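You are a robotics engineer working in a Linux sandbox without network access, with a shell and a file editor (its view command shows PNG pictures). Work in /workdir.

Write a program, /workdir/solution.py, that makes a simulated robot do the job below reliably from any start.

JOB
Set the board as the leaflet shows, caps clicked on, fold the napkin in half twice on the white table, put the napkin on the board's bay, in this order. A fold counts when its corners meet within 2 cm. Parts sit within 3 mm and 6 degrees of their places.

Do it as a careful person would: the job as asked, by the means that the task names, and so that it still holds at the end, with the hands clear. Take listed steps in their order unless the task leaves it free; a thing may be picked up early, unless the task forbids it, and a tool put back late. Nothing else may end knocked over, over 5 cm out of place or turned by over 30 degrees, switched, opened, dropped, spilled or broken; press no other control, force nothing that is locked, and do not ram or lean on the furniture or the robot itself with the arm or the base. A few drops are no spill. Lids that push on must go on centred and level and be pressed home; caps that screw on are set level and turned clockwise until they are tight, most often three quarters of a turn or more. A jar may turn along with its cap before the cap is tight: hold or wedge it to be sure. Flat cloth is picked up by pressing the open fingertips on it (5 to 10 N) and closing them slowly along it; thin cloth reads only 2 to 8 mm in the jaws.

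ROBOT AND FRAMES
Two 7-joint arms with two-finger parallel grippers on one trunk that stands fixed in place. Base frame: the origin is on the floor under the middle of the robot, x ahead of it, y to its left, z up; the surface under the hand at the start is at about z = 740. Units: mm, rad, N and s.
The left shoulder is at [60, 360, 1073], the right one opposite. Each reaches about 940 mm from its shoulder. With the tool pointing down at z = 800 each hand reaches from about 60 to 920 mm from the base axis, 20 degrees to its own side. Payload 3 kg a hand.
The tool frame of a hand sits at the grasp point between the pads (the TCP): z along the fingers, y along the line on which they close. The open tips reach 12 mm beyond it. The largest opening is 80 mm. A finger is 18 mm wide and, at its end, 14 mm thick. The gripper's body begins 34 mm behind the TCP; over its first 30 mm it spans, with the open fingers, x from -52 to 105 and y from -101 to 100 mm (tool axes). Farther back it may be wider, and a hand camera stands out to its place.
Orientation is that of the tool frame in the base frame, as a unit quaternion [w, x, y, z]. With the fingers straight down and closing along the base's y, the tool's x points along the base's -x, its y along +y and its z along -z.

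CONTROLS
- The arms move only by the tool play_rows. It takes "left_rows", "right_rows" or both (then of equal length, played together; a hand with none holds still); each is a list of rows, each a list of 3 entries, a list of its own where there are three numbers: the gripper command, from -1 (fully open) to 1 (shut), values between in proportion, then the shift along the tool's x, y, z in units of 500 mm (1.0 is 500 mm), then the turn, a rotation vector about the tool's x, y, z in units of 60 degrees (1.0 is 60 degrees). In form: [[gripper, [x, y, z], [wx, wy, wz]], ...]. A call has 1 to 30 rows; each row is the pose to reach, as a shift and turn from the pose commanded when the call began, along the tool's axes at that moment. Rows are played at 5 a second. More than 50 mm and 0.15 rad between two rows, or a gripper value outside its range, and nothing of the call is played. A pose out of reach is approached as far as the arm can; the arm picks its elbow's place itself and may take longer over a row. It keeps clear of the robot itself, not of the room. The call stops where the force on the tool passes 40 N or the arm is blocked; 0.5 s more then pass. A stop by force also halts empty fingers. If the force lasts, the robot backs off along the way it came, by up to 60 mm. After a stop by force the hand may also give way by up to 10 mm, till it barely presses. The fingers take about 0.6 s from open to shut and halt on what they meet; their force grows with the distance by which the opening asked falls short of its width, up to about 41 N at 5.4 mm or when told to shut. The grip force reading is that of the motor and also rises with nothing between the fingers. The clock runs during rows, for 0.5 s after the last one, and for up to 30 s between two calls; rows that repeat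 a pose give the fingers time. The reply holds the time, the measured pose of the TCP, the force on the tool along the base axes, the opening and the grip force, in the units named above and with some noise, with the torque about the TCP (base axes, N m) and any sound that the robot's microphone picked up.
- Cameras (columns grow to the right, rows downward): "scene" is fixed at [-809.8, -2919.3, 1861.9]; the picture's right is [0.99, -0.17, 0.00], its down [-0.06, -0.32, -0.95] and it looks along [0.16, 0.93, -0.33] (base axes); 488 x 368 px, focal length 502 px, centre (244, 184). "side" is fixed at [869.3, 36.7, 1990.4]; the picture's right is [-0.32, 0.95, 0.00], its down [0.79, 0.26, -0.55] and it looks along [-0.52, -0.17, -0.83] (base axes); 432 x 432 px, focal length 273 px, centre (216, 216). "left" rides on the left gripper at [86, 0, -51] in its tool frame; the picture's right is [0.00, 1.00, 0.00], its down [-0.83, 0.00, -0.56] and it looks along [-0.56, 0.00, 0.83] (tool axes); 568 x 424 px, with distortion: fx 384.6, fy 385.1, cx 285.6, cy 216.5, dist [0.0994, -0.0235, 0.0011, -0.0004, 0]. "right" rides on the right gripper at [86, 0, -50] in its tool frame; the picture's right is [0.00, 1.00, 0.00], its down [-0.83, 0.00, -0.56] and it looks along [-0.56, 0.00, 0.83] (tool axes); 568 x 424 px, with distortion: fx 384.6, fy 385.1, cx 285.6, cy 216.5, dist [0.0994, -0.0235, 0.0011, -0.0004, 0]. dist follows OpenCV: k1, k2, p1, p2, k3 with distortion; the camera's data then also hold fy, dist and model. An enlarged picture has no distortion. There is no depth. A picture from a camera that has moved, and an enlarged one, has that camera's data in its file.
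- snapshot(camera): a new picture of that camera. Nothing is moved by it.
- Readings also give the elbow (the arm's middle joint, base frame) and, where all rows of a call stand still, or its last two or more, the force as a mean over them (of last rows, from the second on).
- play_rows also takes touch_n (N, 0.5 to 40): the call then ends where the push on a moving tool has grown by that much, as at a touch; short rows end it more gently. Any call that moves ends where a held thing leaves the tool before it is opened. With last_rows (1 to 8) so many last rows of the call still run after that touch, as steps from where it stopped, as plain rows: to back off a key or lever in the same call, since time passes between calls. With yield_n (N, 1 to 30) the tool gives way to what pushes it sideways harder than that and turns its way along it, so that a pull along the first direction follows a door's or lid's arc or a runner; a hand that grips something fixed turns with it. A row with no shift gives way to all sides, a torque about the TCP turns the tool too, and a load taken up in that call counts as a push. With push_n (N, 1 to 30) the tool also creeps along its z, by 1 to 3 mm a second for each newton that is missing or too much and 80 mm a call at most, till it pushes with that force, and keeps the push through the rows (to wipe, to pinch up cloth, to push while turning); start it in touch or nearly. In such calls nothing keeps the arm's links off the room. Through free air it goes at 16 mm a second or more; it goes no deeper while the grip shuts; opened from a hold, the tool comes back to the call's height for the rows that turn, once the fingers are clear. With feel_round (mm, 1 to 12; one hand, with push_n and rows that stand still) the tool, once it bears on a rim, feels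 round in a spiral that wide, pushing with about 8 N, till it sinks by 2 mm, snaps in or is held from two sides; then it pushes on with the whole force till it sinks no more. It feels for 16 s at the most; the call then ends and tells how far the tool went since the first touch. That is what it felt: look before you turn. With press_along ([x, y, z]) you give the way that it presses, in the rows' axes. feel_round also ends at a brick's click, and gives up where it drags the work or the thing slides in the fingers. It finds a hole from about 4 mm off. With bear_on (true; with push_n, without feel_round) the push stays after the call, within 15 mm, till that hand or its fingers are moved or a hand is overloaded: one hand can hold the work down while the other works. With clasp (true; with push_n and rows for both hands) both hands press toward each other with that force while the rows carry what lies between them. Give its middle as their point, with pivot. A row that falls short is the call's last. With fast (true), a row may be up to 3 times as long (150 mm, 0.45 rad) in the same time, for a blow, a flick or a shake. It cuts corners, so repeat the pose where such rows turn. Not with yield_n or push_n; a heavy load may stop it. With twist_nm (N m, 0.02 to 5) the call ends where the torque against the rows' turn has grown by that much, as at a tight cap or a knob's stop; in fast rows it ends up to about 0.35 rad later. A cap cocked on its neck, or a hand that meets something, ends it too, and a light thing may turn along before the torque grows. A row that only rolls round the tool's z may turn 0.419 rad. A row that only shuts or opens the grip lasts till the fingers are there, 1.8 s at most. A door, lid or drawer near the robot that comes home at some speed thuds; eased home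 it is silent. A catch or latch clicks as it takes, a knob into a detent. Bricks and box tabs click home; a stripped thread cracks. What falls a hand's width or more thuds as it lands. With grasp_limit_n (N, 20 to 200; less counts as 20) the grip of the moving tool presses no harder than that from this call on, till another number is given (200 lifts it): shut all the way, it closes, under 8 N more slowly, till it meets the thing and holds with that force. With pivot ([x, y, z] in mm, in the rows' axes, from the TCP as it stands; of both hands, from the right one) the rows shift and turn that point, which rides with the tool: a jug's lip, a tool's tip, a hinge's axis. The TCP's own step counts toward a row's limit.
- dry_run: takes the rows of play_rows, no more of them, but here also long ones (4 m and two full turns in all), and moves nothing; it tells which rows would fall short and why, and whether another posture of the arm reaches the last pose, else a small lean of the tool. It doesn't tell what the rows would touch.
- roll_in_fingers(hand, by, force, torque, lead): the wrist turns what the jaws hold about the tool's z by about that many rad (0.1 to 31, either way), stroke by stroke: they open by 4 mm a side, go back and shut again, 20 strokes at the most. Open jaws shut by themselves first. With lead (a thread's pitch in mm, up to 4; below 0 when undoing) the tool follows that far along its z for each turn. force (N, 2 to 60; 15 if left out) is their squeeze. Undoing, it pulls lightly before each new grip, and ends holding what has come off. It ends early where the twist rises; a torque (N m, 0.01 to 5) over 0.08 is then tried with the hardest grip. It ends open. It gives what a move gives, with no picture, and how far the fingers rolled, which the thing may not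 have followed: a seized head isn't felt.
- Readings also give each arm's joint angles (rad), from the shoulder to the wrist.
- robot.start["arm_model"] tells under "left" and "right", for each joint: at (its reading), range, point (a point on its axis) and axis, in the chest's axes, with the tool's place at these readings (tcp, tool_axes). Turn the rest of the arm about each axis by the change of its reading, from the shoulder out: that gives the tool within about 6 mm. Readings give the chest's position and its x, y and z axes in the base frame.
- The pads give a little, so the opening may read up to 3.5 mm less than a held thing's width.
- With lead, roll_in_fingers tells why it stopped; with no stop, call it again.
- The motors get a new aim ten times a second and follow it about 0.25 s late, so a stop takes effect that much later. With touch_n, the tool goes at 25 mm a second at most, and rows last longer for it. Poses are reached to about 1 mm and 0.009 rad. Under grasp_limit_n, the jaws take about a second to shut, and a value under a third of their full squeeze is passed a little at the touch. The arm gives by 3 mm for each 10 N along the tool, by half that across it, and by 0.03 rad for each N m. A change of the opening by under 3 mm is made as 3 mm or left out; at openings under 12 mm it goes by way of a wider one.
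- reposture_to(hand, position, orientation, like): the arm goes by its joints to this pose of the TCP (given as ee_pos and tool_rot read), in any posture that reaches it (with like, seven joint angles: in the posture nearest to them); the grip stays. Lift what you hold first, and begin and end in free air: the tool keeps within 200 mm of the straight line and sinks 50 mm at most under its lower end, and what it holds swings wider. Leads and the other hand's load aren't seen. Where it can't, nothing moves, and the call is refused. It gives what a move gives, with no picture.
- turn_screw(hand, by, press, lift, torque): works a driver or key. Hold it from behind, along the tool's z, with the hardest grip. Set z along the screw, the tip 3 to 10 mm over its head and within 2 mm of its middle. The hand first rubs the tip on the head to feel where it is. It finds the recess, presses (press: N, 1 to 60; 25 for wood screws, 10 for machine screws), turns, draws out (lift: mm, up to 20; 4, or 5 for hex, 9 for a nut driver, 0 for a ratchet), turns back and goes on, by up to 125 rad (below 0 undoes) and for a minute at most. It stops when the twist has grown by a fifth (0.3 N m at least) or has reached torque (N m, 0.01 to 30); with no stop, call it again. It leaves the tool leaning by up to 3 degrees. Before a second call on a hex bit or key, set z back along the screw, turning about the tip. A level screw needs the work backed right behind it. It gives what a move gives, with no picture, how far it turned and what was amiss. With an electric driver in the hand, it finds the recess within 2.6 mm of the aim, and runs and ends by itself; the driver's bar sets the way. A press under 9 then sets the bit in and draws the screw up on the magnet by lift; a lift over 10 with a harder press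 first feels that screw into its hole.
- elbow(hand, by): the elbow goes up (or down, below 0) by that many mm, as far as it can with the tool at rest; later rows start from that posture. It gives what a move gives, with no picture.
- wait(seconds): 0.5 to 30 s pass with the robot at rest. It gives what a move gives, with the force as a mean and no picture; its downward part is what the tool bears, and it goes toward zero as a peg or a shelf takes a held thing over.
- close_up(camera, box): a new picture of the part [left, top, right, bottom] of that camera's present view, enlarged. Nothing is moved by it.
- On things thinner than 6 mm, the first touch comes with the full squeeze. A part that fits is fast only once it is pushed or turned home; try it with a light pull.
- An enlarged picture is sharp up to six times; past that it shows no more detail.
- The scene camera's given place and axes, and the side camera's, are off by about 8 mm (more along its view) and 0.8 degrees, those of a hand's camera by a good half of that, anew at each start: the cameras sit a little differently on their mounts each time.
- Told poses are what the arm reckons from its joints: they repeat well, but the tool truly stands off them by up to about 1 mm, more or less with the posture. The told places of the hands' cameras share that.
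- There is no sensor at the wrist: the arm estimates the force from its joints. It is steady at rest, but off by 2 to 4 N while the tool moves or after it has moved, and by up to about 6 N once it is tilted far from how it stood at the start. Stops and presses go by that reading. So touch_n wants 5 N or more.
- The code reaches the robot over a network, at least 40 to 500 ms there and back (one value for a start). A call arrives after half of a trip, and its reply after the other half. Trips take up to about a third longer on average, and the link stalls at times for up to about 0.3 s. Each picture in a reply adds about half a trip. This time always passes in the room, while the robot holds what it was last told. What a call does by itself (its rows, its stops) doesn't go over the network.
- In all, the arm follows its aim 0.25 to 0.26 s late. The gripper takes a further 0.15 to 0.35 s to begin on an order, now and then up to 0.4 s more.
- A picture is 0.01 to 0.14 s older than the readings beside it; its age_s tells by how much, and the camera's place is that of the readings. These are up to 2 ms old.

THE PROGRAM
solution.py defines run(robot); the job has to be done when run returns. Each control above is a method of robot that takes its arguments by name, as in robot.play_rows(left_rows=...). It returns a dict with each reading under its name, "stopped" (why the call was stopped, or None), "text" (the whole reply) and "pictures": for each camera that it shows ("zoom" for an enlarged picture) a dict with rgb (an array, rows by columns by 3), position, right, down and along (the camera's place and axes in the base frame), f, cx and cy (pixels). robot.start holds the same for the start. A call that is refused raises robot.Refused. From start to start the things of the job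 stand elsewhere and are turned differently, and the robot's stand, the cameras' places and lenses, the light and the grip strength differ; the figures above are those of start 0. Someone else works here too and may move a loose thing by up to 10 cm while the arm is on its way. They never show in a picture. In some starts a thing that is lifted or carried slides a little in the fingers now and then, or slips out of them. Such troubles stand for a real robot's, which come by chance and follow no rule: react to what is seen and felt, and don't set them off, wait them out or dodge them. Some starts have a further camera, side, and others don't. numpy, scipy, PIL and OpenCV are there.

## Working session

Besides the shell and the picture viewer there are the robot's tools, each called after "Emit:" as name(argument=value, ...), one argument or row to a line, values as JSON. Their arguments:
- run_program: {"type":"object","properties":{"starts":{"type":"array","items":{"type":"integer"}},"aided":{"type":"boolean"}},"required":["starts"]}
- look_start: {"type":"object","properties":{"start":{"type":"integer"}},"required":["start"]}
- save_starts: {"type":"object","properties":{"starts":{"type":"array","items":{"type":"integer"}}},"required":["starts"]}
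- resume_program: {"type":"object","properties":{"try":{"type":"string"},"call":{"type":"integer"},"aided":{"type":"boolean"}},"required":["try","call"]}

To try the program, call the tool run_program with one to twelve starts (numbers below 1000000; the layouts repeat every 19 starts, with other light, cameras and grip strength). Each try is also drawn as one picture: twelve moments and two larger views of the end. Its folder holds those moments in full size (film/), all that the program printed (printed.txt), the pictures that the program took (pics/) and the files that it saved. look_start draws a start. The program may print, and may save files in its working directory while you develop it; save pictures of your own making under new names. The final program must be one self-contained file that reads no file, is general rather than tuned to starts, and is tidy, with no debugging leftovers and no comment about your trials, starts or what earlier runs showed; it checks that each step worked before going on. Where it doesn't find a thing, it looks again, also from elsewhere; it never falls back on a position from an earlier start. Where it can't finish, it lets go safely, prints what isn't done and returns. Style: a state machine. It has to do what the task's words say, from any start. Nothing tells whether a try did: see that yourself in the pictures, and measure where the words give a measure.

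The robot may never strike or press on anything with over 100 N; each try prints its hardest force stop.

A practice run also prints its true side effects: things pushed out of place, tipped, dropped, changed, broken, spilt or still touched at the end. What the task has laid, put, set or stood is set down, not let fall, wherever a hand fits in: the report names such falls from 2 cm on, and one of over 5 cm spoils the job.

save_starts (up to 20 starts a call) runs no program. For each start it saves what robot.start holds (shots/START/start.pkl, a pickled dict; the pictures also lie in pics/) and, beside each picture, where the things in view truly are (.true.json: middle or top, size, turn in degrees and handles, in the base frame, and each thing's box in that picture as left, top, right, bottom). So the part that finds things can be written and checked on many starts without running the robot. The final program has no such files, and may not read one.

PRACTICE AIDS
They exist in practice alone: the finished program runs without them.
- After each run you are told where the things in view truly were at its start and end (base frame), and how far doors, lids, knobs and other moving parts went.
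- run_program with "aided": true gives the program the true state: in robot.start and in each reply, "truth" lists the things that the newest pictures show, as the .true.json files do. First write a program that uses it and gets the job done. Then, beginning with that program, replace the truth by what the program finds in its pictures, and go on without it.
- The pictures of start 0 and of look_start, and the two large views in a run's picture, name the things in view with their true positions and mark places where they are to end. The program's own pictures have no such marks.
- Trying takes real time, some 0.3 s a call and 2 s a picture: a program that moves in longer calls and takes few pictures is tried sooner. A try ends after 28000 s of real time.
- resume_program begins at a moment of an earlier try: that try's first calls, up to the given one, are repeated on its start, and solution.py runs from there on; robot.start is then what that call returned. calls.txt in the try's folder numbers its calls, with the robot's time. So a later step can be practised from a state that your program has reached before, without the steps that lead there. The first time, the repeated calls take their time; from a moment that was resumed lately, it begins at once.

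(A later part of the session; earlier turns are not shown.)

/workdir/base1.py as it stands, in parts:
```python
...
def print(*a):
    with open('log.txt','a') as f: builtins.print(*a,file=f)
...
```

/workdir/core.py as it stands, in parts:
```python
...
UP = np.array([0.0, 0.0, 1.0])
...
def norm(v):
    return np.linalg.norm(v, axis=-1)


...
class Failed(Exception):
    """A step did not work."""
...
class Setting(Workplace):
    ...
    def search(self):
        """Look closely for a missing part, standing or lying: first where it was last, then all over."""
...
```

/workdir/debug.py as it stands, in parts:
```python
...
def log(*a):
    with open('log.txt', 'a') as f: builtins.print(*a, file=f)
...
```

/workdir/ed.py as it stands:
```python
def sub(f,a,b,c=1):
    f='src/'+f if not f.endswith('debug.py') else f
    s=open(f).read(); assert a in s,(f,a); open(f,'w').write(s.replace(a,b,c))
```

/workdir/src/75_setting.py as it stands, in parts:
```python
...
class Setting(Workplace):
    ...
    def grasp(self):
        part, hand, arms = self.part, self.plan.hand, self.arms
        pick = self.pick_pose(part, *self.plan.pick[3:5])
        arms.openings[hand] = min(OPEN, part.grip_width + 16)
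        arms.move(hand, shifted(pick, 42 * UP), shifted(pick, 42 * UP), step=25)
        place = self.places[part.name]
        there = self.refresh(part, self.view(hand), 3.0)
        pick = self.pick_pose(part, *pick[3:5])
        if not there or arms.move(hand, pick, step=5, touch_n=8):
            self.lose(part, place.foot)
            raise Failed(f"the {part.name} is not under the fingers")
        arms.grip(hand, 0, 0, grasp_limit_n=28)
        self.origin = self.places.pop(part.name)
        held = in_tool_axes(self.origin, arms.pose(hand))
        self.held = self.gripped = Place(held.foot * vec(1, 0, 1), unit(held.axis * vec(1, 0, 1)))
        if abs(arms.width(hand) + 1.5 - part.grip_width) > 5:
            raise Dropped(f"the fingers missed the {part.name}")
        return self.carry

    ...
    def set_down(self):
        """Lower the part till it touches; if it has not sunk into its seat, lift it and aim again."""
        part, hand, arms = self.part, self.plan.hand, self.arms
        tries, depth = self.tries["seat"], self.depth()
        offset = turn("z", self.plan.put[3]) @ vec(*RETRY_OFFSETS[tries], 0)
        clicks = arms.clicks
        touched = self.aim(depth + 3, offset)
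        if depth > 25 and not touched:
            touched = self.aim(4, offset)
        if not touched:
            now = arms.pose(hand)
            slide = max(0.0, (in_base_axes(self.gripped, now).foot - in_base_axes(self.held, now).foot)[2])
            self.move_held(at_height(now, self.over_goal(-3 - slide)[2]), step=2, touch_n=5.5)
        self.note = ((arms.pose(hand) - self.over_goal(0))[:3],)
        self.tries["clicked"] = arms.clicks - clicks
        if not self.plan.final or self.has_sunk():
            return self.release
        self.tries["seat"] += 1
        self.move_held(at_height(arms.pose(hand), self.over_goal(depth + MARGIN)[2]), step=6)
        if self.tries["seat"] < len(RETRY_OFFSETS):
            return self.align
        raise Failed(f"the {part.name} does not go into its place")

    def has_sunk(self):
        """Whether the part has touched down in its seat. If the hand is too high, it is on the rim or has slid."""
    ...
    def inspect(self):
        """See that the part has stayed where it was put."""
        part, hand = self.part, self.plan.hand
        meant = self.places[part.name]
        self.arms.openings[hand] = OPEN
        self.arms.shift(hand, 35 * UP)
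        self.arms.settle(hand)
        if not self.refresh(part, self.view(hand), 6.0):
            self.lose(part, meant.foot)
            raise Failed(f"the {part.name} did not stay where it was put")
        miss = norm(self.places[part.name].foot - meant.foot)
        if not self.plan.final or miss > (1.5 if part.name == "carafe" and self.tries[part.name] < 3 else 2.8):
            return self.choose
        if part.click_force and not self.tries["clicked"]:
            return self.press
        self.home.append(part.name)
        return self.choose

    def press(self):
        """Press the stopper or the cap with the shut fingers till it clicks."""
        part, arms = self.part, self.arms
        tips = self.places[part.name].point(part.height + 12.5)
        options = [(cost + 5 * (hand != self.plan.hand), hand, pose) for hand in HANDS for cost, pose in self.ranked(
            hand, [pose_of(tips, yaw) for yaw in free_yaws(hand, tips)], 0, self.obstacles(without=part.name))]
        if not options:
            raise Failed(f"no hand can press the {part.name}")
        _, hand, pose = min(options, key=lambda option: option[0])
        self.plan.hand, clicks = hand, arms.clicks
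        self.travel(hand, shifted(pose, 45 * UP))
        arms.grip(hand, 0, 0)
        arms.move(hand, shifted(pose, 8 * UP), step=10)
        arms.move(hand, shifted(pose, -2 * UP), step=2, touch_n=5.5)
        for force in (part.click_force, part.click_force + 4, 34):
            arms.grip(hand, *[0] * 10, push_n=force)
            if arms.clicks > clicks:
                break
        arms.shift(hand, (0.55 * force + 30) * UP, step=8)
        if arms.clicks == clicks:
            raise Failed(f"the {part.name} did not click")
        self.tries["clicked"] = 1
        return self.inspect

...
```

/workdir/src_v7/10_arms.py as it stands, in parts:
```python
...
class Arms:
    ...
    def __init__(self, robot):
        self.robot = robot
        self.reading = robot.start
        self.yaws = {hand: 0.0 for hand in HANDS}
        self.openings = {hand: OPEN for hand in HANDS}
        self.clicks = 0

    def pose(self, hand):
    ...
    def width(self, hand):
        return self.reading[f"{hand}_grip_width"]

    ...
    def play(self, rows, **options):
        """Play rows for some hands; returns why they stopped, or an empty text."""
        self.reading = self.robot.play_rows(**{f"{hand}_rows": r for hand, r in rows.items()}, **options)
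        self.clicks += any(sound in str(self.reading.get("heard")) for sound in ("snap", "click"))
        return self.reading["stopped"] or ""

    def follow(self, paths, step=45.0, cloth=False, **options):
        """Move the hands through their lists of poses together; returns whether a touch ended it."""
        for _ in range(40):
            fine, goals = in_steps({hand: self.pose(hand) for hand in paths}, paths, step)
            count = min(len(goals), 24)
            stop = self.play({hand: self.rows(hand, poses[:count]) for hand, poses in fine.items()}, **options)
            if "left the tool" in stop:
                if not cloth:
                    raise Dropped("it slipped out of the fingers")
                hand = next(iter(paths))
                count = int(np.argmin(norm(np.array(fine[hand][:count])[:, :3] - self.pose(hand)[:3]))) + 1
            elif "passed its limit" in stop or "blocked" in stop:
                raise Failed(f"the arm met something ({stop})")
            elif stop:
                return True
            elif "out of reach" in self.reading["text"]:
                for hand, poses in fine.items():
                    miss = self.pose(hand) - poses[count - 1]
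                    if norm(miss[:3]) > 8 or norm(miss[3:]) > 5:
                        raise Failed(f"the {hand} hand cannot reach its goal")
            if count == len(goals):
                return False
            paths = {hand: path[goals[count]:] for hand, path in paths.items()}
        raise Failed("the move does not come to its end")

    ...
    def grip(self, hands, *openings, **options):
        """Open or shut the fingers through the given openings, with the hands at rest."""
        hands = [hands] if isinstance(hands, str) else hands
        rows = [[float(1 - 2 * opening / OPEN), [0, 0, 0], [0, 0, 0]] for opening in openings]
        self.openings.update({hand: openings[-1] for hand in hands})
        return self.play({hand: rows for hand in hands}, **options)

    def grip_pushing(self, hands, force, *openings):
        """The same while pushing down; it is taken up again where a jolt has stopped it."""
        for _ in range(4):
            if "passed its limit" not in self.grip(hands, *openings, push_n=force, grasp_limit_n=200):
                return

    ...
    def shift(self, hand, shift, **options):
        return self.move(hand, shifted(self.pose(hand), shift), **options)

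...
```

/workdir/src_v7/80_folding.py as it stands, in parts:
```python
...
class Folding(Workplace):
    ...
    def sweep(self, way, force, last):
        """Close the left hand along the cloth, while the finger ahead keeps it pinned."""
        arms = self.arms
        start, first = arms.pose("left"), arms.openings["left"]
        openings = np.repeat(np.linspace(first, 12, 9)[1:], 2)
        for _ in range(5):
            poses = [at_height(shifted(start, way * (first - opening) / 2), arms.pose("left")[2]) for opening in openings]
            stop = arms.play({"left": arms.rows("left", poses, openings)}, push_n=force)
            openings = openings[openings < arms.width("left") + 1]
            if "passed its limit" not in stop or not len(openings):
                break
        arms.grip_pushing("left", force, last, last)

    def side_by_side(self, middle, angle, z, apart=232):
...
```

```bash
cd /workdir; grep -E "STATE|NOTE|FAIL|>|SHOT" runs/044_start861/log.txt | awk '/STATE choose dish/{f=1} f' | grep -v "STATE \(carry\|recover\|align\|grasp\)" | cut -c1-200 | awk '/SHOT 73/{exit} 1' | tail -90; awk '/SHOT 83 /,/STATE choose cap t=832/' runs/044_start861/log.txt | cut -c1-250
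```

```text
STATE choose dish t=427 real=1294
NOTE atomiser right [ 561.7 -405.3  789.    -0.2    0. ] [ 623.1 -285.1  802.   -27.4    0. ] True 4
  SHOT 48 right choose [561.0, -405.0, 778.0] tilt 0
  SHOT 49 right grasp [561.0, -405.0, 778.0] tilt 0
NOTE grasp atomiser [-0.06, -0.25, 0.0] 0.49
  SHOT 50 right align [623.0, -285.0, 828.0] tilt 0
NOTE align atomiser [0.37, 0.22, -0.11] 0.76 drop 0 firm [-0.17, -0.95, -0.16] 0.37 loose [-1.3, -0.9, 0.41] 0.01 0.41
STATE set_down atomiser t=452 real=1342
NOTE set_down atomiser [0.0, 0.19, 0.04]
STATE release atomiser t=460 real=1355
STATE inspect atomiser t=464 real=1360
  SHOT 51 right inspect [624.0, -283.0, 791.0] tilt 0
NOTE inspect atomiser [0.43, 0.09, 0.0] 0.45
STATE choose atomiser t=466 real=1364
STATE examine cap t=466 real=1364
  SHOT 52 left examine [798.0, 13.0, 752.0] tilt 0
  SHOT 53 left examine [798.0, 13.0, 752.0] tilt 0
NOTE examine cap 0.62 [797.45, 13.41, 752.0] [0.0, 0.0, 1.0] 0.55 [797.37, 13.53, 752.0] [-0.0, -0.0, -1.0] 0.21 [797.23, 12.06, 750.4] [0.08, 1.0, 0.0]
STATE choose cap t=483 real=1389
NOTE cap right [797.4  13.4 759.   26.9  21. ] [ 623.7 -284.9  830.     7.6   21. ] True 28
  SHOT 54 right choose [798.0, 13.0, 752.0] tilt 0
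  SHOT 55 right grasp [780.0, -60.0, 752.0] tilt 0
FAIL grasp Failed('the cap is not under the fingers') (array([-2.1, -3.2,  0. ]), 0.04450295190847357)
STATE choose cap t=508 real=1430
STATE search cap t=508 real=1430
  SHOT 56 left search [780.0, -60.0, 752.0] tilt 0
  SHOT 57 left search [780.0, -60.0, 752.0] tilt 0
NOTE search cap 0.62 [779.53, -60.01, 752.0] [0.0, 0.0, 1.0]
STATE examine cap t=524 real=1465
  SHOT 58 right examine [780.0, -60.0, 752.0] tilt 0
  SHOT 59 right examine [780.0, -60.0, 752.0] tilt 0
NOTE examine cap 0.58 [780.45, -61.53, 752.0] [0.0, 0.0, 1.0] 0.42 [780.44, -61.5, 752.0] [-0.0, -0.0, -1.0] 0.22 [783.64, -60.46, 750.4] [-0.95, -0.31, 0.0]
STATE choose cap t=545 real=1504
NOTE cap right [780.5 -61.5 759.   12.5   7. ] [ 623.7 -284.9  830.     7.6    7. ] True 18
  SHOT 60 right choose [780.0, -60.0, 752.0] tilt 0
  SHOT 61 right grasp [780.0, -60.0, 752.0] tilt 0
NOTE grasp cap [-0.15, -0.1, 0.0] 0.5
  SHOT 62 right align [623.0, -283.0, 869.0] tilt 0
NOTE align cap [-0.18, 0.6, -0.13] 0.62 [0.0, 0.45, 0.0] 0.39 drop 0 firm [-0.11, 0.0, -0.2] 0.55 loose [0.26, 0.02, -0.45] -0.51 0.56
STATE set_down cap t=574 real=1572
NOTE set_down cap [0.4, -0.21, 0.8]
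STATE release cap t=582 real=1588
     > heard: snap
STATE inspect cap t=586 real=1593
  SHOT 63 right inspect [624.0, -283.0, 824.0] tilt 0
NOTE inspect cap [1.21, -0.18, 0.0] 0.46
STATE press cap t=589 real=1598
FAIL press Refused('34 is not a number from 1 to 30') 
STATE choose cap t=610 real=1632
NOTE cap right [ 624.9 -284.6  830.     7.6    0. ] [ 623.7 -284.4  830.     7.6    0. ] True 20
  SHOT 64 right choose [624.0, -283.0, 824.0] tilt 0
  SHOT 65 right grasp [624.0, -283.0, 824.0] tilt 0
NOTE grasp cap [0.35, -0.4, 0.0] 0.43
  SHOT 66 right align [623.0, -284.0, 870.0] tilt 1
NOTE align cap [0.11, -0.38, 0.12] 0.66 [-0.35, -0.4, 0.0] 0.21 drop 0 firm [-0.15, -0.3, -0.19] 0.56 loose [0.21, -0.26, -0.75] 0.81 0.58
STATE set_down cap t=629 real=1669
NOTE set_down cap [0.93, -0.43, 0.01]
STATE release cap t=638 real=1696
STATE inspect cap t=642 real=1700
  SHOT 67 right inspect [623.0, -283.0, 824.0] tilt 0
NOTE inspect cap [-0.18, 0.3, 0.0] 0.49
STATE press cap t=645 real=1705
FAIL press Refused('34 is not a number from 1 to 30') 
STATE choose cap t=665 real=1732
NOTE cap right [ 623.5 -284.1  830.     7.7    0. ] [ 623.7 -284.4  830.     7.6    0. ] True 20
  SHOT 68 right choose [624.0, -283.0, 824.0] tilt 0
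  SHOT 69 right grasp [624.0, -283.0, 824.0] tilt 0
NOTE grasp cap [0.19, 0.0, 0.0] 0.42
  SHOT 70 right align [624.0, -283.0, 871.0] tilt 0
NOTE align cap [-0.19, 0.24, -0.01] 0.68 [0.61, -0.15, 0.0] 0.22 drop 12 firm [-0.03, 0.61, -12.06] 0.23 loose [-0.23, 0.54, -13.21] -0.19 0.33
STATE set_down cap t=685 real=1767
NOTE set_down cap [0.14, 0.6, -14.11]
STATE release cap t=696 real=1796
STATE inspect cap t=700 real=1808
  SHOT 71 right inspect [620.0, -396.0, 751.0] tilt 90
FAIL inspect Failed('the cap did not stay where it was put') (array([-2.6,  2.6,  0. ]), 0.14753367623448554)
STATE choose cap t=707 real=1825
STATE search cap t=707 real=1825
  SHOT 72 right search [620.0, -396.0, 751.0] tilt 90
  SHOT 83 left grasp [537.0, -195.0, 764.0] tilt 90
  t=828.9 [9] {'touch_n': 8} l [528.3, -197.9, 777.5] F=[4.0, 2.1, -2.2] T=[0.19, 0.33, -0.24] w=36.4 gf=0.0 STOP stopped in row 9 (left hand): the force on the tool changed by as much as was asked; the commanded pose now lies on the row's line, as f
FAIL grasp Failed('the cap is not under the fingers') (array([ 0.2, -0.4,  0. ]), 0.3859976037347972)
STATE recover cap t=829 real=2046
  t=830.6 [2]  l [528.6, -197.8, 778.0] F=[3.5, 3.0, -1.8] T=[0.07, 0.3, -0.28] w=48.4 gf=0.1
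  t=832.5 [5]  l [528.3, -197.9, 837.8] F=[3.8, 3.9, -2.1] T=[0.02, 0.24, -0.35] w=48.4 gf=0.1
STATE choose cap t=832 real=2052
```

```bash
cd /workdir; awk '/STATE turn_napkin/{f=1} f' runs/044_start867/log.txt | grep -v "^  t=.*\[[0-9]*\]  r \|STATE check\|SHOT.*right" | cut -c1-210 | head -90; python cs.py 044 -v | grep -v FAIL.34
```

```text
STATE turn_napkin cap t=710 real=1927
  t=714.4 [15]  l [505.9, 209.8, 817.5] F=[-1.1, -0.5, -1.9] T=[0.09, 0.04, 0.12] w=79.6 gf=0.1
  t=716.0 [1]  l [505.4, 209.4, 797.2] F=[-0.6, -1.4, -1.1] T=[0.09, 0.04, -0.03] w=59.5 gf=0.1
  t=717.3 [2]  l [506.1, 209.2, 764.8] F=[-0.4, -1.3, -2.0] T=[-0.01, 0.14, -0.06] w=59.5 gf=0.1
  SHOT 67 left turn_napkin [[566, 149, 749], [564, 152, 741], [567, 152, 742], [563, 143, 742]]
  t=719.5 [3]  l [506.2, 209.8, 756.1] F=[-0.8, -0.4, -0.4] T=[-0.01, 0.1, 0.07] w=59.5 gf=0.2
  t=721.3 [4] {'push_n': 8, 'grasp_limit_n': 200} l [506.5, 209.4, 755.0] F=[-1.4, 1.6, 9.2] T=[0.04, 0.06, -0.01] w=59.5 gf=0.0
  t=726.1 [19] {'push_n': 8} l [504.7, 238.3, 755.1] F=[0.5, -1.1, 10.7] T=[0.34, -0.06, -0.21] w=59.2 gf=0.0
  t=727.8 [4]  l [502.8, 238.5, 820.5] F=[-0.6, -0.3, -2.9] T=[0.04, 0.1, -0.12] w=59.5 gf=0.0
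STATE look_at_napkin cap t=728 real=1989
  t=731.8 [15]  l [535.9, 238.9, 945.9] F=[-0.6, -1.8, -1.8] T=[0.13, 0.28, 0.05] w=79.6 gf=0.2
  t=733.1 [2]  l [535.9, 238.9, 946.0] F=[-0.5, -1.8, -1.7] T=[0.13, 0.3, 0.06] w=79.6 gf=0.0
  SHOT 68 left look_at_napkin [[502, 325, 749], [504, 320, 741], [502, 322, 742], [511, 326, 742]]
NOTE look_at_napkin cap [506.56, 234.04] 134.32 [136.06, 134.34] 0.91
STATE pinch_corner cap t=733 real=1997
  t=736.5 [9]  l [505.6, 156.5, 816.8] F=[-0.3, -0.8, -2.1] T=[0.12, 0.07, -0.01] w=79.6 gf=0.1
  t=738.5 [1]  l [505.6, 157.4, 795.3] F=[-1.0, -0.4, -3.0] T=[0.01, 0.01, 0.0] w=46.6 gf=0.1
  t=739.9 [2]  l [505.2, 156.5, 762.5] F=[-0.5, -0.6, -2.6] T=[0.07, 0.15, -0.01] w=46.6 gf=0.1
  SHOT 69 left pinch_corner [[502, 325, 750], [504, 320, 741], [502, 322, 742], [511, 326, 742]]
  t=742.1 [3]  l [506.1, 156.8, 756.3] F=[-1.1, 0.3, -1.0] T=[-0.1, 0.09, 0.03] w=46.6 gf=0.2
  t=743.9 [4] {'push_n': 14, 'grasp_limit_n': 200} l [507.7, 155.8, 754.0] F=[-1.5, 1.0, 13.1] T=[0.24, -0.01, -0.06] w=46.9 gf=0.6
  t=748.0 [16] {'push_n': 14} l [508.2, 171.4, 754.5] F=[-0.9, -4.3, 14.2] T=[0.17, -0.07, -0.1] w=12.4 gf=2.9
  t=749.7 [2] {'push_n': 14, 'grasp_limit_n': 200} l [508.4, 172.0, 754.6] F=[-1.2, -3.0, 13.6] T=[0.22, -0.1, -0.05] w=6.8 gf=4.0
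NOTE pinch_corner cap 6.8
STATE drag_into_bay cap t=750 real=2057
PROBE pinched
  SHOT 70 left drag_into_bay [[500, 319, 749], [502, 315, 741], [500, 317, 742], [508, 321, 742]]
  t=751.7 [6]  l [506.5, 170.9, 762.4] F=[-2.3, -1.0, -2.8] T=[0.12, -0.16, -0.21] w=5.2 gf=0.4 STOP stopped in row 3 (left hand): the held thing left the tool; the commanded pose is now the measured one
  t=753.6 [5]  l [508.0, 163.8, 793.7] F=[-0.4, -1.0, -2.3] T=[0.14, 0.18, -0.29] w=5.0 gf=0.1
PROBE lifted
  SHOT 71 left drag_into_bay [[498, 320, 749], [501, 316, 741], [499, 318, 742], [507, 322, 742]]
  t=759.5 [22]  l [504.8, -50.3, 794.4] F=[-0.3, -0.6, -1.3] T=[0.01, 0.27, -0.14] w=5.0 gf=0.0
  t=761.6 [6]  l [504.2, -75.5, 772.1] F=[-0.7, -0.5, -2.4] T=[0.09, 0.12, -0.06] w=5.0 gf=0.0
PROBE down
  SHOT 72 left drag_into_bay [[498, 320, 749], [501, 316, 741], [499, 318, 742], [507, 322, 742]]
  t=764.0 [3]  l [504.1, -75.8, 772.0] F=[0.1, -0.2, -2.7] T=[0.16, 0.19, -0.05] w=25.9 gf=0.0
  t=765.7 [4]  l [503.4, -75.1, 852.1] F=[-0.6, -1.7, -1.9] T=[0.05, 0.01, -0.03] w=25.9 gf=0.1
STATE look_at_napkin cap t=766 real=2111
  t=768.5 [9]  l [532.6, -12.4, 946.6] F=[-1.9, -0.4, -1.4] T=[0.11, 0.05, -0.02] w=79.8 gf=0.0
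  t=769.9 [2]  l [532.6, -12.3, 946.4] F=[-1.9, -0.4, -1.4] T=[0.13, 0.05, -0.01] w=79.8 gf=0.1
  SHOT 73 left look_at_napkin [624.0, -84.0, 823.0] tilt 0 [[498, 320, 749], [501, 316, 741], [499, 318, 742], [507, 322, 742]]
  t=773.0 [8]  l [422.8, -12.5, 1058.0] F=[-0.5, -0.1, -2.1] T=[0.18, 0.23, 0.04] w=79.8 gf=0.1
  t=774.3 [2]  l [423.1, -12.5, 1058.0] F=[-0.4, 0.0, -2.2] T=[0.18, 0.24, 0.06] w=79.8 gf=0.1
  SHOT 74 left look_at_napkin [624.0, -84.0, 823.0] tilt 0 [[498, 320, 749], [501, 316, 741], [499, 318, 742], [507, 322, 742]]
  t=777.3 [7]  l [594.3, -11.5, 1063.2] F=[-1.3, 0.3, -2.1] T=[0.03, 0.11, 0.06] w=79.8 gf=0.1
  t=779.0 [2]  l [594.1, -11.5, 1063.1] F=[-1.4, 0.3, -2.1] T=[0.02, 0.11, 0.06] w=79.8 gf=0.0
  SHOT 75 left look_at_napkin [624.0, -84.0, 823.0] tilt 0 [[498, 320, 749], [501, 316, 741], [499, 318, 742], [507, 322, 742]]
  t=782.4 [9]  l [422.4, 138.4, 1058.9] F=[-0.9, -1.3, -2.4] T=[0.14, 0.14, 0.19] w=79.8 gf=0.0
  t=783.8 [2]  l [422.6, 138.2, 1059.0] F=[-0.9, -1.3, -2.3] T=[0.13, 0.14, 0.19] w=79.8 gf=0.1
  SHOT 76 left look_at_napkin [[498, 320, 749], [501, 316, 741], [499, 318, 742], [507, 322, 742]]
  t=787.4 [8]  l [623.3, 138.1, 1058.7] F=[-1.8, -0.5, -2.7] T=[-0.01, 0.2, 0.18] w=79.8 gf=0.0
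  t=788.8 [2]  l [623.2, 137.8, 1058.5] F=[-1.6, -0.3, -2.9] T=[-0.04, 0.23, 0.23] w=79.8 gf=0.1
  SHOT 77 left look_at_napkin [624.0, -84.0, 823.0] tilt 0 [[498, 320, 749], [501, 316, 741], [499, 318, 742], [507, 322, 742]]
NOTE look_at_napkin cap [506.39, 226.17] 136.82 [131.22, 130.6] 0.88
STATE pinch_corner cap t=789 real=2151
  t=793.0 [12]  l [508.3, 161.6, 815.3] F=[-0.2, -0.4, -2.2] T=[0.08, 0.06, 0.04] w=79.8 gf=0.1
  t=794.8 [1]  l [509.1, 161.9, 796.5] F=[-0.3, -0.2, -2.0] T=[-0.04, 0.06, 0.12] w=46.8 gf=0.0
  t=796.2 [2]  l [508.4, 161.7, 762.8] F=[-0.9, -1.0, -2.1] T=[0.06, 0.05, 0.04] w=46.8 gf=0.0
  SHOT 78 left pinch_corner [[498, 320, 749], [501, 316, 741], [499, 318, 742], [507, 322, 742]]
  t=798.5 [3]  l [508.9, 161.9, 756.0] F=[0.3, -0.6, -1.8] T=[0.01, 0.17, 0.12] w=46.8 gf=0.1
  t=800.2 [4] {'push_n': 14, 'grasp_limit_n': 200} l [509.7, 161.2, 753.7] F=[-3.4, 0.4, 13.7] T=[0.3, 0.22, 0.14] w=46.9 gf=0.1
  t=804.6 [16] {'push_n': 14} l [510.5, 177.2, 754.9] F=[-1.6, -0.5, 0.6] T=[-0.05, 0.04, 0.01] w=11.2 gf=0.8 STOP stopped in row 16 (left hand): the held thing left the tool; the commanded pose is now the meas
  t=806.4 [2] {'push_n': 14, 'grasp_limit_n': 200} l [510.9, 176.7, 754.7] F=[-0.2, -1.1, -0.2] T=[0.13, 0.21, -0.02] w=7.0 gf=0.4 STOP stopped in row 2 (left hand): the held thing left the tool; the commanded 
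NOTE pinch_corner cap 7.0
STATE drag_into_bay cap t=806 real=2198
PROBE pinched
  SHOT 79 left drag_into_bay [[496, 317, 751], [499, 317, 741], [497, 318, 741], [507, 322, 741]]
  t=809.1 [6]  l [511.4, 169.3, 793.6] F=[-0.2, -0.7, -3.6] T=[0.15, 0.28, -0.19] w=6.3 gf=0.2
PROBE lifted
  SHOT 80 left drag_into_bay [[508, 305, 745], [506, 307, 741], [505, 308, 742], [518, 308, 742]]
  t=815.3 [23]  l [503.5, -50.9, 793.5] F=[-1.2, -0.3, -2.6] T=[-0.01, 0.06, 0.02] w=6.3 gf=0.1
  t=817.5 [6]  l [504.5, -75.4, 772.3] F=[-0.9, 0.0, -0.8] T=[0.15, -0.01, 0.13] w=6.5 gf=0.2
PROBE down
  SHOT 81 left drag_into_bay [[512, 70, 760], [502, 96, 765], [503, 90, 765], [527, 78, 760]]
  t=819.8 [3]  l [504.8, -75.3, 772.5] F=[-0.9, -0.8, -1.6] T=[0.14, -0.03, 0.12] w=26.4 gf=0.1
  t=822.1 [4]  l [505.5, -75.5, 852.6] F=[1.3, -0.9, -2.0] T=[0.12, 0.26, -0.1] w=26.4 gf=0.1
STATE look_at_napkin cap t=822 real=2289
  t=824.8 [9]  l [531.7, -12.1, 947.0] F=[-1.3, 0.3, -2.0] T=[0.02, 0.03, 0.15] w=79.6 gf=0.0
  t=826.2 [2]  l [531.6, -12.2, 946.9] F=[-1.3, 0.2, -2.0] T=[0.03, 0.03, 0.14] w=79.6 gf=0.1
  SHOT 82 left look_at_napkin [624.0, -84.0, 823.0] tilt 0 [[513, 76, 761], [502, 95, 766], [503, 90, 765], [529, 79, 760]]
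NOTE look_at_napkin cap [517.49, -1.41] 139.25 [150.75, 137.82] 0.85
  t=832.2 [18]  l [422.1, 580.3, 1039.4] F=[-1.0, 0.0, -2.2] T=[0.02, -0.11, -0.15] w=79.6 gf=0.0
  t=834.3 [0] {'hand': 'left', 'position': [420.0, 580.0, 1040.0], 'orientation': [0.0, 0.0, 1.0, 0.0], 'like': [0, -0.3, 0, 2.5, 0, 1, 0]} l [421.0, 579.5, 1039.9] F=[-0.7, -1.1, -1.8] T=[0.1, 0.0, 0.04] w=79.
NOTE check_board cap cup [[0.26, 0.49], [0.76, 0.46]] carafe [[3.19, 0.29], [1.62, 0.35]] stopper [[1.14, 0.55], [1.37, 0.48]] glass [[1.02, 0.54], [0.91, 0.56]] dish [[1.23, 0.59], [2.3, 0.57]] atomiser [[1.16
STATE finish cap t=845 real=2338
STATE report cap t=850 real=2348
855 L0  w=[2.5,2.4] firs:3 w=6.0 seco:10[1,-3 -1,-1 -3,-9] turn:10[1,3 2,-1 9,4] !L w=5.7 pinc:11[0,3 1,0 8,4] lift:10[0,4 1,0 8,4] down:10[1,4 1,9 9,2] drag:10[1,5 1,9 10,3]
858 L3  
859 L4  
862 L7  
864 L9  FAIL(the cup is not under the fingers') () w=[2.4,2.1] firs:3 w=5.7 seco:11[1,-4 -3,0 -4,-10] turn:14[-2,5 2,-2 9,5] !L w=5.7 pinc:14[-2,8 2,-2 9,6] lift:15[-3,7 2,-1 9,6] down:12[-3,8 1,12 8,7] drag:11[-3,8 1,11 8,7]
865 L10  
866 L11  FAIL(it slipped out of the fingers')) w=[2.2,2.4] firs:3 w=5.6 seco:12[0,-5 -3,0 -5,-11] turn:12[1,4 3,-2 11,4] !L w=4.4 pinc:10[0,5 2,-1 10,4] lift:10[2,6 2,-1 10,4] down:12[-1,6 3,2 10,3] drag:11[0,6 3,2 10,3]
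867 L12  FAIL(it slipped out of the fingers')) w=[2.2,2.2] firs:3 w=6.8 seco:9[-1,-3 -3,0 -4,-9] turn:11[0,3 2,-2 9,4] w=6.8 pinc:10[0,2 2,-2 8,4] !L lift:11[-1,2 2,-2 8,4] down:11[-1,2 2,-2 8,4] drag:11[-1,2 2,-2 8,4] !L !L w=7.0 pinc:15[-1,-1 2,-1 10,4] lift:13[3,-3 1,-1 13,0] down:31[9,-20 -1,6 24,-12] drag:31[10,-14 -1,5 26,-11]
868 L13  w=[2.6,2.0] firs:2 w=5.6 seco:12[-2,-7 -2,1 -3,-11] turn:12[3,4 0,-2 9,6] w=7.9 pinc:11[2,6 1,-1 9,7] !L lift:10[-1,5 1,-1 7,8] down:10[-1,5 1,-1 7,8] drag:10[-1,5 1,-1 7,8] turn:10[1,6 1,-1 9,6] !L w=6.3 pinc:11[1,8 2,0 8,8] lift:11[0,9 1,1 7,9] down:11[-1,7 0,5 7,9] drag:12[-1,8 0,5 7,10]
871 L16  FAIL(the dish is not under the fingers')) !F w=[2.4,2.2] firs:4 w=4.6 seco:10[-2,-6 -1,0 -3,-10] turn:10[4,4 0,0 9,5] w=8.0 pinc:10[3,5 1,-1 8,6] !L lift:10[0,7 2,0 6,9] down:10[1,7 2,7 6,9] drag:10[1,8 2,7 6,9]
```

```bash
cd /workdir; cat > t33.py <<'E'
# every corner pinch: readings and outcome
import glob,re,numpy as np,sys
def corners(l): return np.array(eval(l[l.index('[['):l.index(']]')+2]))
def sp(C): return max(np.linalg.norm(a-b) for a in C for b in C)
for d in sorted(sum([glob.glob('runs/%s*'%r) for r in sys.argv[1:]],[])):
    try: t=open(d+'/log.txt').read()
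    except: continue
    par=re.search(r'PARAM (.*)',t); par=par[1].replace("'",'').replace(': ','=').replace(' ','') if par else ''
    for blk in t.split('STATE pinch_corner')[1:]:
        L=blk.split('\n'); out=[]; C=[]
        for l in L:
            if l.startswith('STATE') and not any(k in l for k in ('drag_into','dummy')): break
            if "'push_n'" in l or (C and len(C)==2 and l.startswith('  t=')):
                m=re.search(r'F=\[(.*?)\].* w=(\S+) gf=(\S+)',l); F=eval(m[1]); out.append('%s/%s(%d,%d)%s'%(m[2],m[3],F[1],F[2],'L' if 'left the' in l else 'F' if 'its limit' in l else ''))
            if 'SHOT' in l and '[[' in l: C.append(corners(l))
        rest=blk[blk.find('STATE look_at'):]; m=re.search(r'SHOT.*\[\[.*',rest)
        if m and C:
            E=corners(m[0]); print(d[5:8],d[-3:],par,' '.join(out[1:]),'| moved %d spread %d -> %d'%(np.linalg.norm((E-C[0]).mean(0)),sp(C[0]),sp(E)))
E
python t33.py 042 043 044
```

```text
042 779 {ins=32,roll=2} 14.4/10.6(-4,13) 13.4/23.5(-1,14) 54.1/0.0(2,5) | moved 10 spread 9 -> 14
042 784 {ins=26,roll=2} 13.8/10.2(-2,13) 10.1/40.9(0,13) 2.6/9.3(0,0) 2.6/9.4(0,0) 2.6/9.4(2,1) 25.7/0.0(2,1) 25.7/0.1(2,0) | moved 79 spread 9 -> 10
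042 784 {ins=26,roll=2} 10.9/0.6(2,0)L 0.0/32.4(3,13) 47.8/0.1(5,11) | moved 46 spread 12 -> 17
042 784 {ins=26,roll=2} 11.7/2.6(0,13) 0.0/32.7(1,15) 47.6/0.0(3,5) | moved 43 spread 18 -> 21
042 784 {ins=26,roll=2} 11.7/1.5(-1,13) 2.9/5.2(0,13) 0.0/32.5(1,1)L 0.0/32.9(2,-1) 0.0/32.8(0,0) 0.0/32.5(1,1) 26.0/0.2(1,1) 26.0/0.0(1,0) | moved 3 spread 22 -> 21
042 784 {ins=26,roll=2} 11.7/1.2(-2,13) 2.9/5.4(-1,13) 0.0/31.7(0,-2)L 0.0/32.8(0,-1) | moved 3 spread 21 -> 22
042 784 {ins=26,roll=2} 12.2/1.9(0,14) 3.6/4.8(1,14) 0.0/32.3(3,-1)L 0.0/32.2(2,-2) | moved 3 spread 22 -> 23
042 784 {ins=26,roll=2} 11.7/2.7(0,14) 2.3/5.1(0,13) 0.0/32.7(1,0)L 0.0/32.3(1,-1) | moved 4 spread 23 -> 24
042 784 {ins=26,roll=2} 11.4/2.0(-1,13) 1.3/5.2(-1,12) 48.6/1.5(4,7) | moved 0 spread 24 -> 24
042 785 {ins=26} 11.5/3.9(-3,13) 3.5/26.6(-1,13) 3.2/27.1(0,-3) 3.2/26.7(0,-1) 3.2/27.1(1,0) 26.2/0.1(1,0) 26.2/0.0(0,-2) | moved 93 spread 11 -> 25
042 785 {ins=26} 11.5/1.1(-5,13) 2.6/27.2(-2,14) 1.9/27.0(0,-3) 1.9/27.0(0,-2) 1.9/27.6(0,0) 25.9/0.0(0,-1) 25.9/0.0(0,-2) | moved 70 spread 25 -> 25
042 785 {ins=26} 10.9/2.6(-2,11) 3.2/27.1(-1,13) 2.9/26.7(0,-3) | moved 243 spread 25 -> 22
042 796 {ins=32,last=6} 11.2/0.2(0,1)L 7.3/2.3(0,2)L 6.2/2.6(0,0) 6.2/3.1(0,0) 6.2/3.2(1,0) 26.3/0.1(0,0) 26.3/0.0(0,-1) | moved 98 spread 13 -> 24
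042 796 {ins=32,last=6} 12.0/1.5(-3,13) 5.9/2.8(0,13) 5.9/2.6(0,-1) 5.9/2.5(0,0) 6.2/3.2(1,0) 26.0/0.1(0,0) 26.0/0.0(0,-1) | moved 85 spread 23 -> 24
042 796 {ins=32,last=6} 12.0/2.2(-2,13) 6.2/2.9(0,1)L 6.2/2.5(0,-1) | moved 264 spread 23 -> 23
042 798 {ins=26,roll=2} 11.9/1.8(-1,14) 0.0/25.5(0,14) 47.3/0.2(3,5) | moved 2 spread 14 -> 15
042 798 {ins=26,roll=2} 11.6/0.6(0,0)L 3.8/8.9(0,14) 3.2/6.7(0,0) 3.2/7.7(0,0) 3.5/7.4(-1,2) 26.4/0.1(0,0) 26.4/0.1(-1,-1) | moved 97 spread 15 -> 17
042 798 {ins=26,roll=2} 12.5/2.7(-3,13) 0.0/25.2(-1,12) 47.8/0.0(2,5) | moved 36 spread 17 -> 18
042 803 {ins=26} 12.0/0.2(1,3)L 0.0/34.3(0,13) 48.2/0.8(2,6) | moved 4 spread 12 -> 14
042 803 {ins=26} 11.2/4.1(-3,13) 3.7/15.9(0,14) 3.2/12.9(1,0) 3.2/12.9(2,0) 3.2/12.6(0,1) 26.2/0.1(0,0) 26.2/0.1(1,0) | moved 80 spread 14 -> 17
042 803 {ins=26} 11.2/2.4(-2,14) 3.6/13.9(0,13) 3.1/12.0(0,0) 3.1/11.6(1,0) 3.2/12.0(1,1) 26.2/0.1(0,1) 26.2/0.0(0,0) | moved 73 spread 18 -> 21
042 803 {ins=26} 10.9/1.0(-2,12) 3.6/16.5(0,13) 3.4/15.7(1,0) | moved 266 spread 20 -> 20
042 815 {ins=32,roll=2} 8.1/2.7(0,2)L 4.6/5.3(0,14) 2.4/29.2(0,0) 2.4/29.4(0,0) 2.4/28.8(0,2) 25.4/0.0(0,0) 25.4/0.1(0,0) | moved 79 spread 19 -> 23
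042 815 {ins=32,roll=2} 10.3/0.8(0,1)L 3.8/9.4(0,13) 2.2/4.5(1,0) 2.2/4.2(0,0) 2.2/5.2(0,0) 26.2/0.0(0,0) 26.2/0.0(0,0) | moved 72 spread 23 -> 26
042 815 {ins=32,roll=2} 11.6/0.1(-4,13) 4.3/9.3(-1,14) 3.0/4.5(0,0) | moved 242 spread 26 -> 27
042 817 {ins=26} 12.0/2.6(2,15) 0.0/31.0(1,14) 47.8/0.8(3,5) | moved 6 spread 26 -> 30
042 817 {ins=26} 11.7/0.0(0,0)L 0.0/31.5(1,12) 48.6/1.1(3,7) | moved 15 spread 30 -> 32
042 817 {ins=26} 11.2/1.8(-3,13) 1.8/4.4(-1,13) 48.6/0.9(2,6) | moved 7 spread 32 -> 31
042 822 {ins=32,last=6} 11.6/1.4(-3,12) 7.0/7.8(0,13) 5.1/0.5(0,0)L 5.1/0.2(0,-2) 5.1/0.1(1,0) 5.4/1.5(0,2) 26.5/0.0(0,1) 26.5/0.0(0,0) | moved 87 spread 10 -> 10
042 822 {ins=32,last=6} 11.6/0.8(-3,13) 6.2/1.2(-1,15) 5.9/0.7(0,0) 5.9/0.5(1,0) 6.2/0.8(0,1) 26.2/0.1(0,1) 26.2/0.2(0,-1) | moved 88 spread 10 -> 10
042 822 {ins=32,last=6} 11.6/0.9(-3,15) 7.0/6.3(-1,14) 5.7/1.3(0,-1)L 5.7/1.2(0,0) | moved 270 spread 10 -> 11
042 823 {ins=32,roll=2} 10.7/1.0(0,2)L 4.1/6.9(2,14) 3.3/5.1(0,0) 3.3/4.7(1,0) 3.3/5.3(1,2) 26.6/0.0(1,0) 26.6/0.2(0,-1) | moved 76 spread 12 -> 14
042 823 {ins=32,roll=2} 13.7/0.9(0,1)L 3.3/30.3(0,14) 3.0/31.1(1,-1) 3.0/30.5(1,-1) 3.0/31.4(0,1) 25.9/0.1(1,0) 25.9/0.1(0,-1) | moved 75 spread 14 -> 18
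042 823 {ins=32,roll=2} 9.2/3.2(0,2)L 3.0/31.0(1,13) 3.0/30.7(1,0) | moved 239 spread 18 -> 22
042 834 {ins=26,roll=2} 11.5/2.0(-1,12) 2.9/4.2(1,13) 2.6/4.1(0,1) 2.6/4.0(0,1) 2.6/2.9(0,2) 25.6/0.1(0,1) 25.6/0.1(1,2) | moved 74 spread 10 -> 9
042 834 {ins=26,roll=2} 11.5/1.0(0,13) 3.2/6.6(-1,12) 2.9/5.0(0,1) 2.9/4.3(0,1) 2.9/5.2(1,3) 25.9/0.0(0,1) 25.9/0.0(-3,1) | moved 73 spread 9 -> 9
042 834 {ins=26,roll=2} 11.5/2.1(-4,13) 3.5/7.1(-1,12) 2.6/4.9(0,0) | moved 232 spread 9 -> 10
043 836 {over=4,mode=full} 12.9/3.4(-2,15) 7.1/5.0(0,14) 5.8/0.5(1,1)L 5.8/0.0(0,0) | moved 10 spread 11 -> 14
043 836 {over=4,mode=full} 12.2/0.8(-2,11) 7.8/5.0(1,15) 4.8/6.3(0,0)L 6.1/1.5(1,0) | moved 247 spread 14 -> 20
043 838 {over=7,mode=full} 11.8/1.3(-2,13) 6.2/8.5(0,13) 4.5/3.3(0,0)L 5.8/1.0(1,-1) | moved 261 spread 14 -> 14
043 841 {over=7,roll=1.2,mode=full} 11.6/2.3(-2,13) 6.6/5.6(-2,13) 5.6/1.3(1,-1)L 5.4/1.3(0,-1) | moved 249 spread 9 -> 10
043 844 {over=7,mode=full} 10.8/1.7(-2,13) 5.6/9.0(0,13) 5.6/0.1(2,-1) | moved 245 spread 12 -> 13
043 846 {over=4,roll=1.2,mode=full} 11.9/1.0(-2,12) 11.0/0.2(-1,1)L 54.8/0.1(3,7) | moved 5 spread 12 -> 12
043 846 {over=4,roll=1.2,mode=full} 11.9/1.5(-4,12) 7.5/7.0(-1,13) 5.8/0.1(0,-1)L 5.8/0.6(2,0) | moved 250 spread 12 -> 12
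043 850 {over=7,roll=1.2,mode=full} 11.1/0.4(-1,2)L 5.9/9.2(1,14) 5.7/1.1(2,0) | moved 260 spread 17 -> 17
043 851 {over=4,mode=full} 10.8/2.4(-4,14) 6.2/4.6(-3,13) 5.5/1.7(0,-3)L 5.5/1.3(0,-2) | moved 265 spread 16 -> 17
043 853 {over=4,roll=1.2,mode=full} 11.2/3.1(0,14) 5.5/1.3(1,0)L 5.2/0.3(1,-2) | moved 261 spread 10 -> 12
043 854 {over=7,roll=1.2,mode=full} 11.4/2.8(-3,12) 5.8/2.3(1,0)L 5.1/0.6(0,-2) | moved 269 spread 14 -> 16
044 855  10.8/1.9(-3,11) 5.7/0.4(0,2)L 5.6/0.2(0,-1) | moved 248 spread 11 -> 10
044 864  11.4/1.9(0,14) 5.7/1.1(2,1)L 5.7/0.1(2,0) | moved 248 spread 14 -> 11
044 866  10.8/0.9(-1,12) 4.4/2.6(0,4)L 5.2/0.4(0,0) | moved 254 spread 12 -> 11
044 867  12.4/2.9(-4,14) 6.8/4.0(-3,13) 5.2/0.4(-1,-2)L 5.0/0.1(-1,-2) | moved 5 spread 12 -> 11
044 867  11.2/0.8(0,0)L 7.0/0.4(-1,0)L 6.3/0.2(0,-3) | moved 235 spread 11 -> 31
044 868  11.9/1.8(-3,13) 7.9/7.5(0,15) 5.6/0.2(-1,0)L 5.6/0.1(0,0) | moved 53 spread 12 -> 10
044 868  11.6/1.8(-4,15) 6.3/1.9(-1,0)L 5.9/1.0(0,0) | moved 263 spread 10 -> 12
044 871  11.8/2.2(-4,14) 8.0/6.9(-2,13) 5.8/0.8(0,-1)L 5.6/0.2(1,0) | moved 262 spread 10 -> 10
```

```bash
cd /workdir; ls runs/043_start839 | grep -v snap; cat runs/043_start839/printed.txt | head; for r in runs/04[134]*; do grep -H -B12 "FAIL.*slipped out" $r/log.txt | grep -E "STATE|STOP" | tail -2 | cut -c1-170; grep -A14 "FAIL.*slipped out" $r/log.txt | grep SHOT | head -1; done 2>/dev/null
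```

```text
calls.txt
film
film.png
log.txt
pics
printed.txt
solution.py
carry: it slipped out of the fingers
approach: the right hand cannot reach its goal
approach: the right hand cannot reach its goal
approach: the right hand cannot reach its goal
approach: the right hand cannot reach its goal
approach: the right hand cannot reach its goal
approach: the right hand cannot reach its goal
finish: the right hand cannot reach its goal
finish: the right hand cannot reach its goal
finish: the right hand cannot reach its goal
runs/041_start763/log.txt-STATE carry carafe t=306 real=551
runs/041_start763/log.txt-  t=307.8 [6]  r [846.3, -212.9, 857.6] F=[-0.2, -0.4, -0.3] T=[0.03, -0.14, 0.04] w=0.0 gf=24.5 STOP stopped in row 6 (right hand): the held th
  SHOT 30 right search [643.0, -53.0, 765.0] tilt 0
runs/041_start772/log.txt-STATE carry dish t=374 real=686
runs/041_start772/log.txt-  t=376.5 [23]  r [587.6, -164.9, 797.8] F=[-0.2, -3.5, 0.5] T=[0.34, -0.07, 0.03] w=38.8 gf=0.0 STOP stopped in row 6 (right hand): the held th
  SHOT 47 right search [600.0, -184.0, 753.0] tilt 0
runs/043_start839/log.txt-STATE carry carafe t=252 real=366
runs/043_start839/log.txt-  t=255.7 [9]  r [790.4, -120.6, 897.7] F=[0.3, -1.0, 0.8] T=[-0.06, -0.21, -0.15] w=0.0 gf=20.1 STOP stopped in row 8 (right hand): the held th
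  SHOT 35 right search [841.0, -217.0, 761.0] tilt 90
runs/044_start866/log.txt-STATE carry dish t=380 real=1178
runs/044_start866/log.txt-  t=383.7 [18]  r [523.4, -293.3, 813.0] F=[-1.3, -1.9, -2.0] T=[0.19, -0.2, -0.04] w=36.4 gf=0.1 STOP stopped in row 4 (right hand): the held t
  SHOT 40 right search [516.0, -293.0, 753.0] tilt 0
runs/044_start867/log.txt-STATE carry atomiser t=423 real=1282
runs/044_start867/log.txt-  t=427.4 [15]  l [561.8, -127.4, 837.4] F=[-0.9, -0.5, -1.5] T=[0.13, -0.06, 0.02] w=0.0 gf=19.9 STOP stopped in row 7 (left hand): the held th
  SHOT 44 right search [539.0, -141.0, 778.0] tilt 0
```

```bash
cd /workdir; cat > e1.py <<'E'
from ed import sub
f='75_setting.py'
sub('10_arms.py','        self.clicks = 0\n','        self.clicked = False\n')
sub('10_arms.py','self.clicks += any(','self.clicked |= any(')
sub(f,'''        self.origin = self.places.pop(part.name)
''','''        arms.clicked = False
        self.origin = self.places.pop(part.name)
''')
sub(f,'''        clicks = arms.clicks
        touched = self.aim''','''        touched = self.aim''')
sub(f,'''        self.tries["clicked"] = arms.clicks - clicks
        if not self.plan.final or self.has_sunk():''','''        if not self.plan.final or arms.clicked or self.has_sunk():''')
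sub(f,'''        if not self.plan.final or miss > (1.5 if part.name == "carafe" and self.tries[part.name] < 3 else 2.8):
            return self.choose
        if part.click_force and not self.tries["clicked"]:
            return self.press
        self.home.append(part.name)
''','''        allowed = 1.5 if part.name == "carafe" and self.tries[part.name] < 3 else 2.8
        if self.plan.final and (miss < allowed or self.arms.clicked):
            if part.click_force and not self.arms.clicked:
                return self.press
            self.home.append(part.name)
''')
sub(f,'''        self.plan.hand, clicks = hand, arms.clicks
''','''        self.plan.hand = hand
''')
sub(f,'''        for force in (part.click_force, part.click_force + 4, 34):
            arms.grip(hand, *[0] * 10, push_n=force)
            if arms.clicks > clicks:
                break
        arms.shift(hand, (0.55 * force + 30) * UP, step=8)
        if arms.clicks == clicks:
            raise Failed(f"the {part.name} did not click")
        self.tries["clicked"] = 1
''','''        for force in (part.click_force, part.click_force + 4, 30):
            arms.grip(hand, *[0] * 10, push_n=force)
            if arms.clicked:
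                break
        arms.shift(hand, (0.55 * force + 30) * UP, step=8)
        if not arms.clicked:
            raise Failed(f"the {part.name} did not click")
''')
f='80_folding.py'
sub(f,'''        arms.grip_pushing("left", force, last, last)
''','''        if stop:
            arms.grip_pushing("left", force, *[12] * 4)
        arms.grip_pushing("left", force, last, last)
''')
sub(f,'''            if "passed its limit" not in stop or not len(openings):
''','''            if not stop or arms.width("left") < 14:
''')
E
python e1.py; grep -n "clicks" src/*.py; grep -h "heard" runs/04[134]*/log.txt | sort | uniq -c; grep -h -B1 "heard: snap" runs/04[134]*/log.txt | grep -o "{.*}" | sort | uniq -c; python - <<'E'
import glob,re
for d in sorted(glob.glob('/workdir/runs/04[34]*')):
    try: t=open(d+'/log.txt').read()
    except: continue
    for blk in t.split('STATE pinch_end')[1:]:
        out=[]
        for l in blk.split('\n'):
            if l.startswith('STATE'): break
            if "'push_n'" in l:
                m=re.search(r'F=\[(.*?)\].* w=(\S+) gf=(\S+)',l); F=eval(m[1]); out.append('%s/%s(%d,%d)%s'%(m[2],m[3],F[1],F[2],'L' if 'left the' in l else 'F' if 'its limit' in l else ''))
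        print(d[-12:],out[1:])
E
```

```text
src/75_setting.py:473:        """Press the stopper or the cap with the shut fingers till it clicks."""
     57      > heard: snap
     21 {'push_n': 15}
     31 {'push_n': 26}
      3 {'touch_n': 5.5}
043_start836 ['12.9/2.8(0,8)', '5.8/7.7(0,7)']
043_start838 ['11.8/3.7(3,7)', '5.8/7.3(1,8)']
043_start841 ['11.6/3.6(2,8)', '5.4/5.0(2,8)']
043_start844 ['11.6/3.6(3,8)', '5.2/8.2(2,8)']
043_start846 ['11.6/2.9(3,8)', '5.5/6.1(2,8)']
043_start850 ['11.9/2.9(2,7)', '4.3/18.4(2,8)']
043_start851 ['11.3/4.5(3,9)', '5.3/7.1(3,10)']
043_start853 ['11.2/3.2(2,9)', '5.5/7.1(3,6)']
043_start854 ['11.4/0.1(2,8)', '5.1/9.0(0,6)']
044_start855 ['10.9/0.8(2,9)', '6.0/8.1(2,6)']
044_start864 ['11.1/2.8(4,8)', '5.7/6.0(5,8)']
044_start866 ['12.0/2.6(0,8)', '5.6/6.1(0,7)']
044_start867 ['12.3/3.6(1,9)', '6.8/10.5(1,6)']
044_start868 ['12.2/3.0(1,6)', '5.6/6.6(1,8)']
044_start871 ['12.1/0.7(3,7)', '4.6/18.9(1,8)']
```

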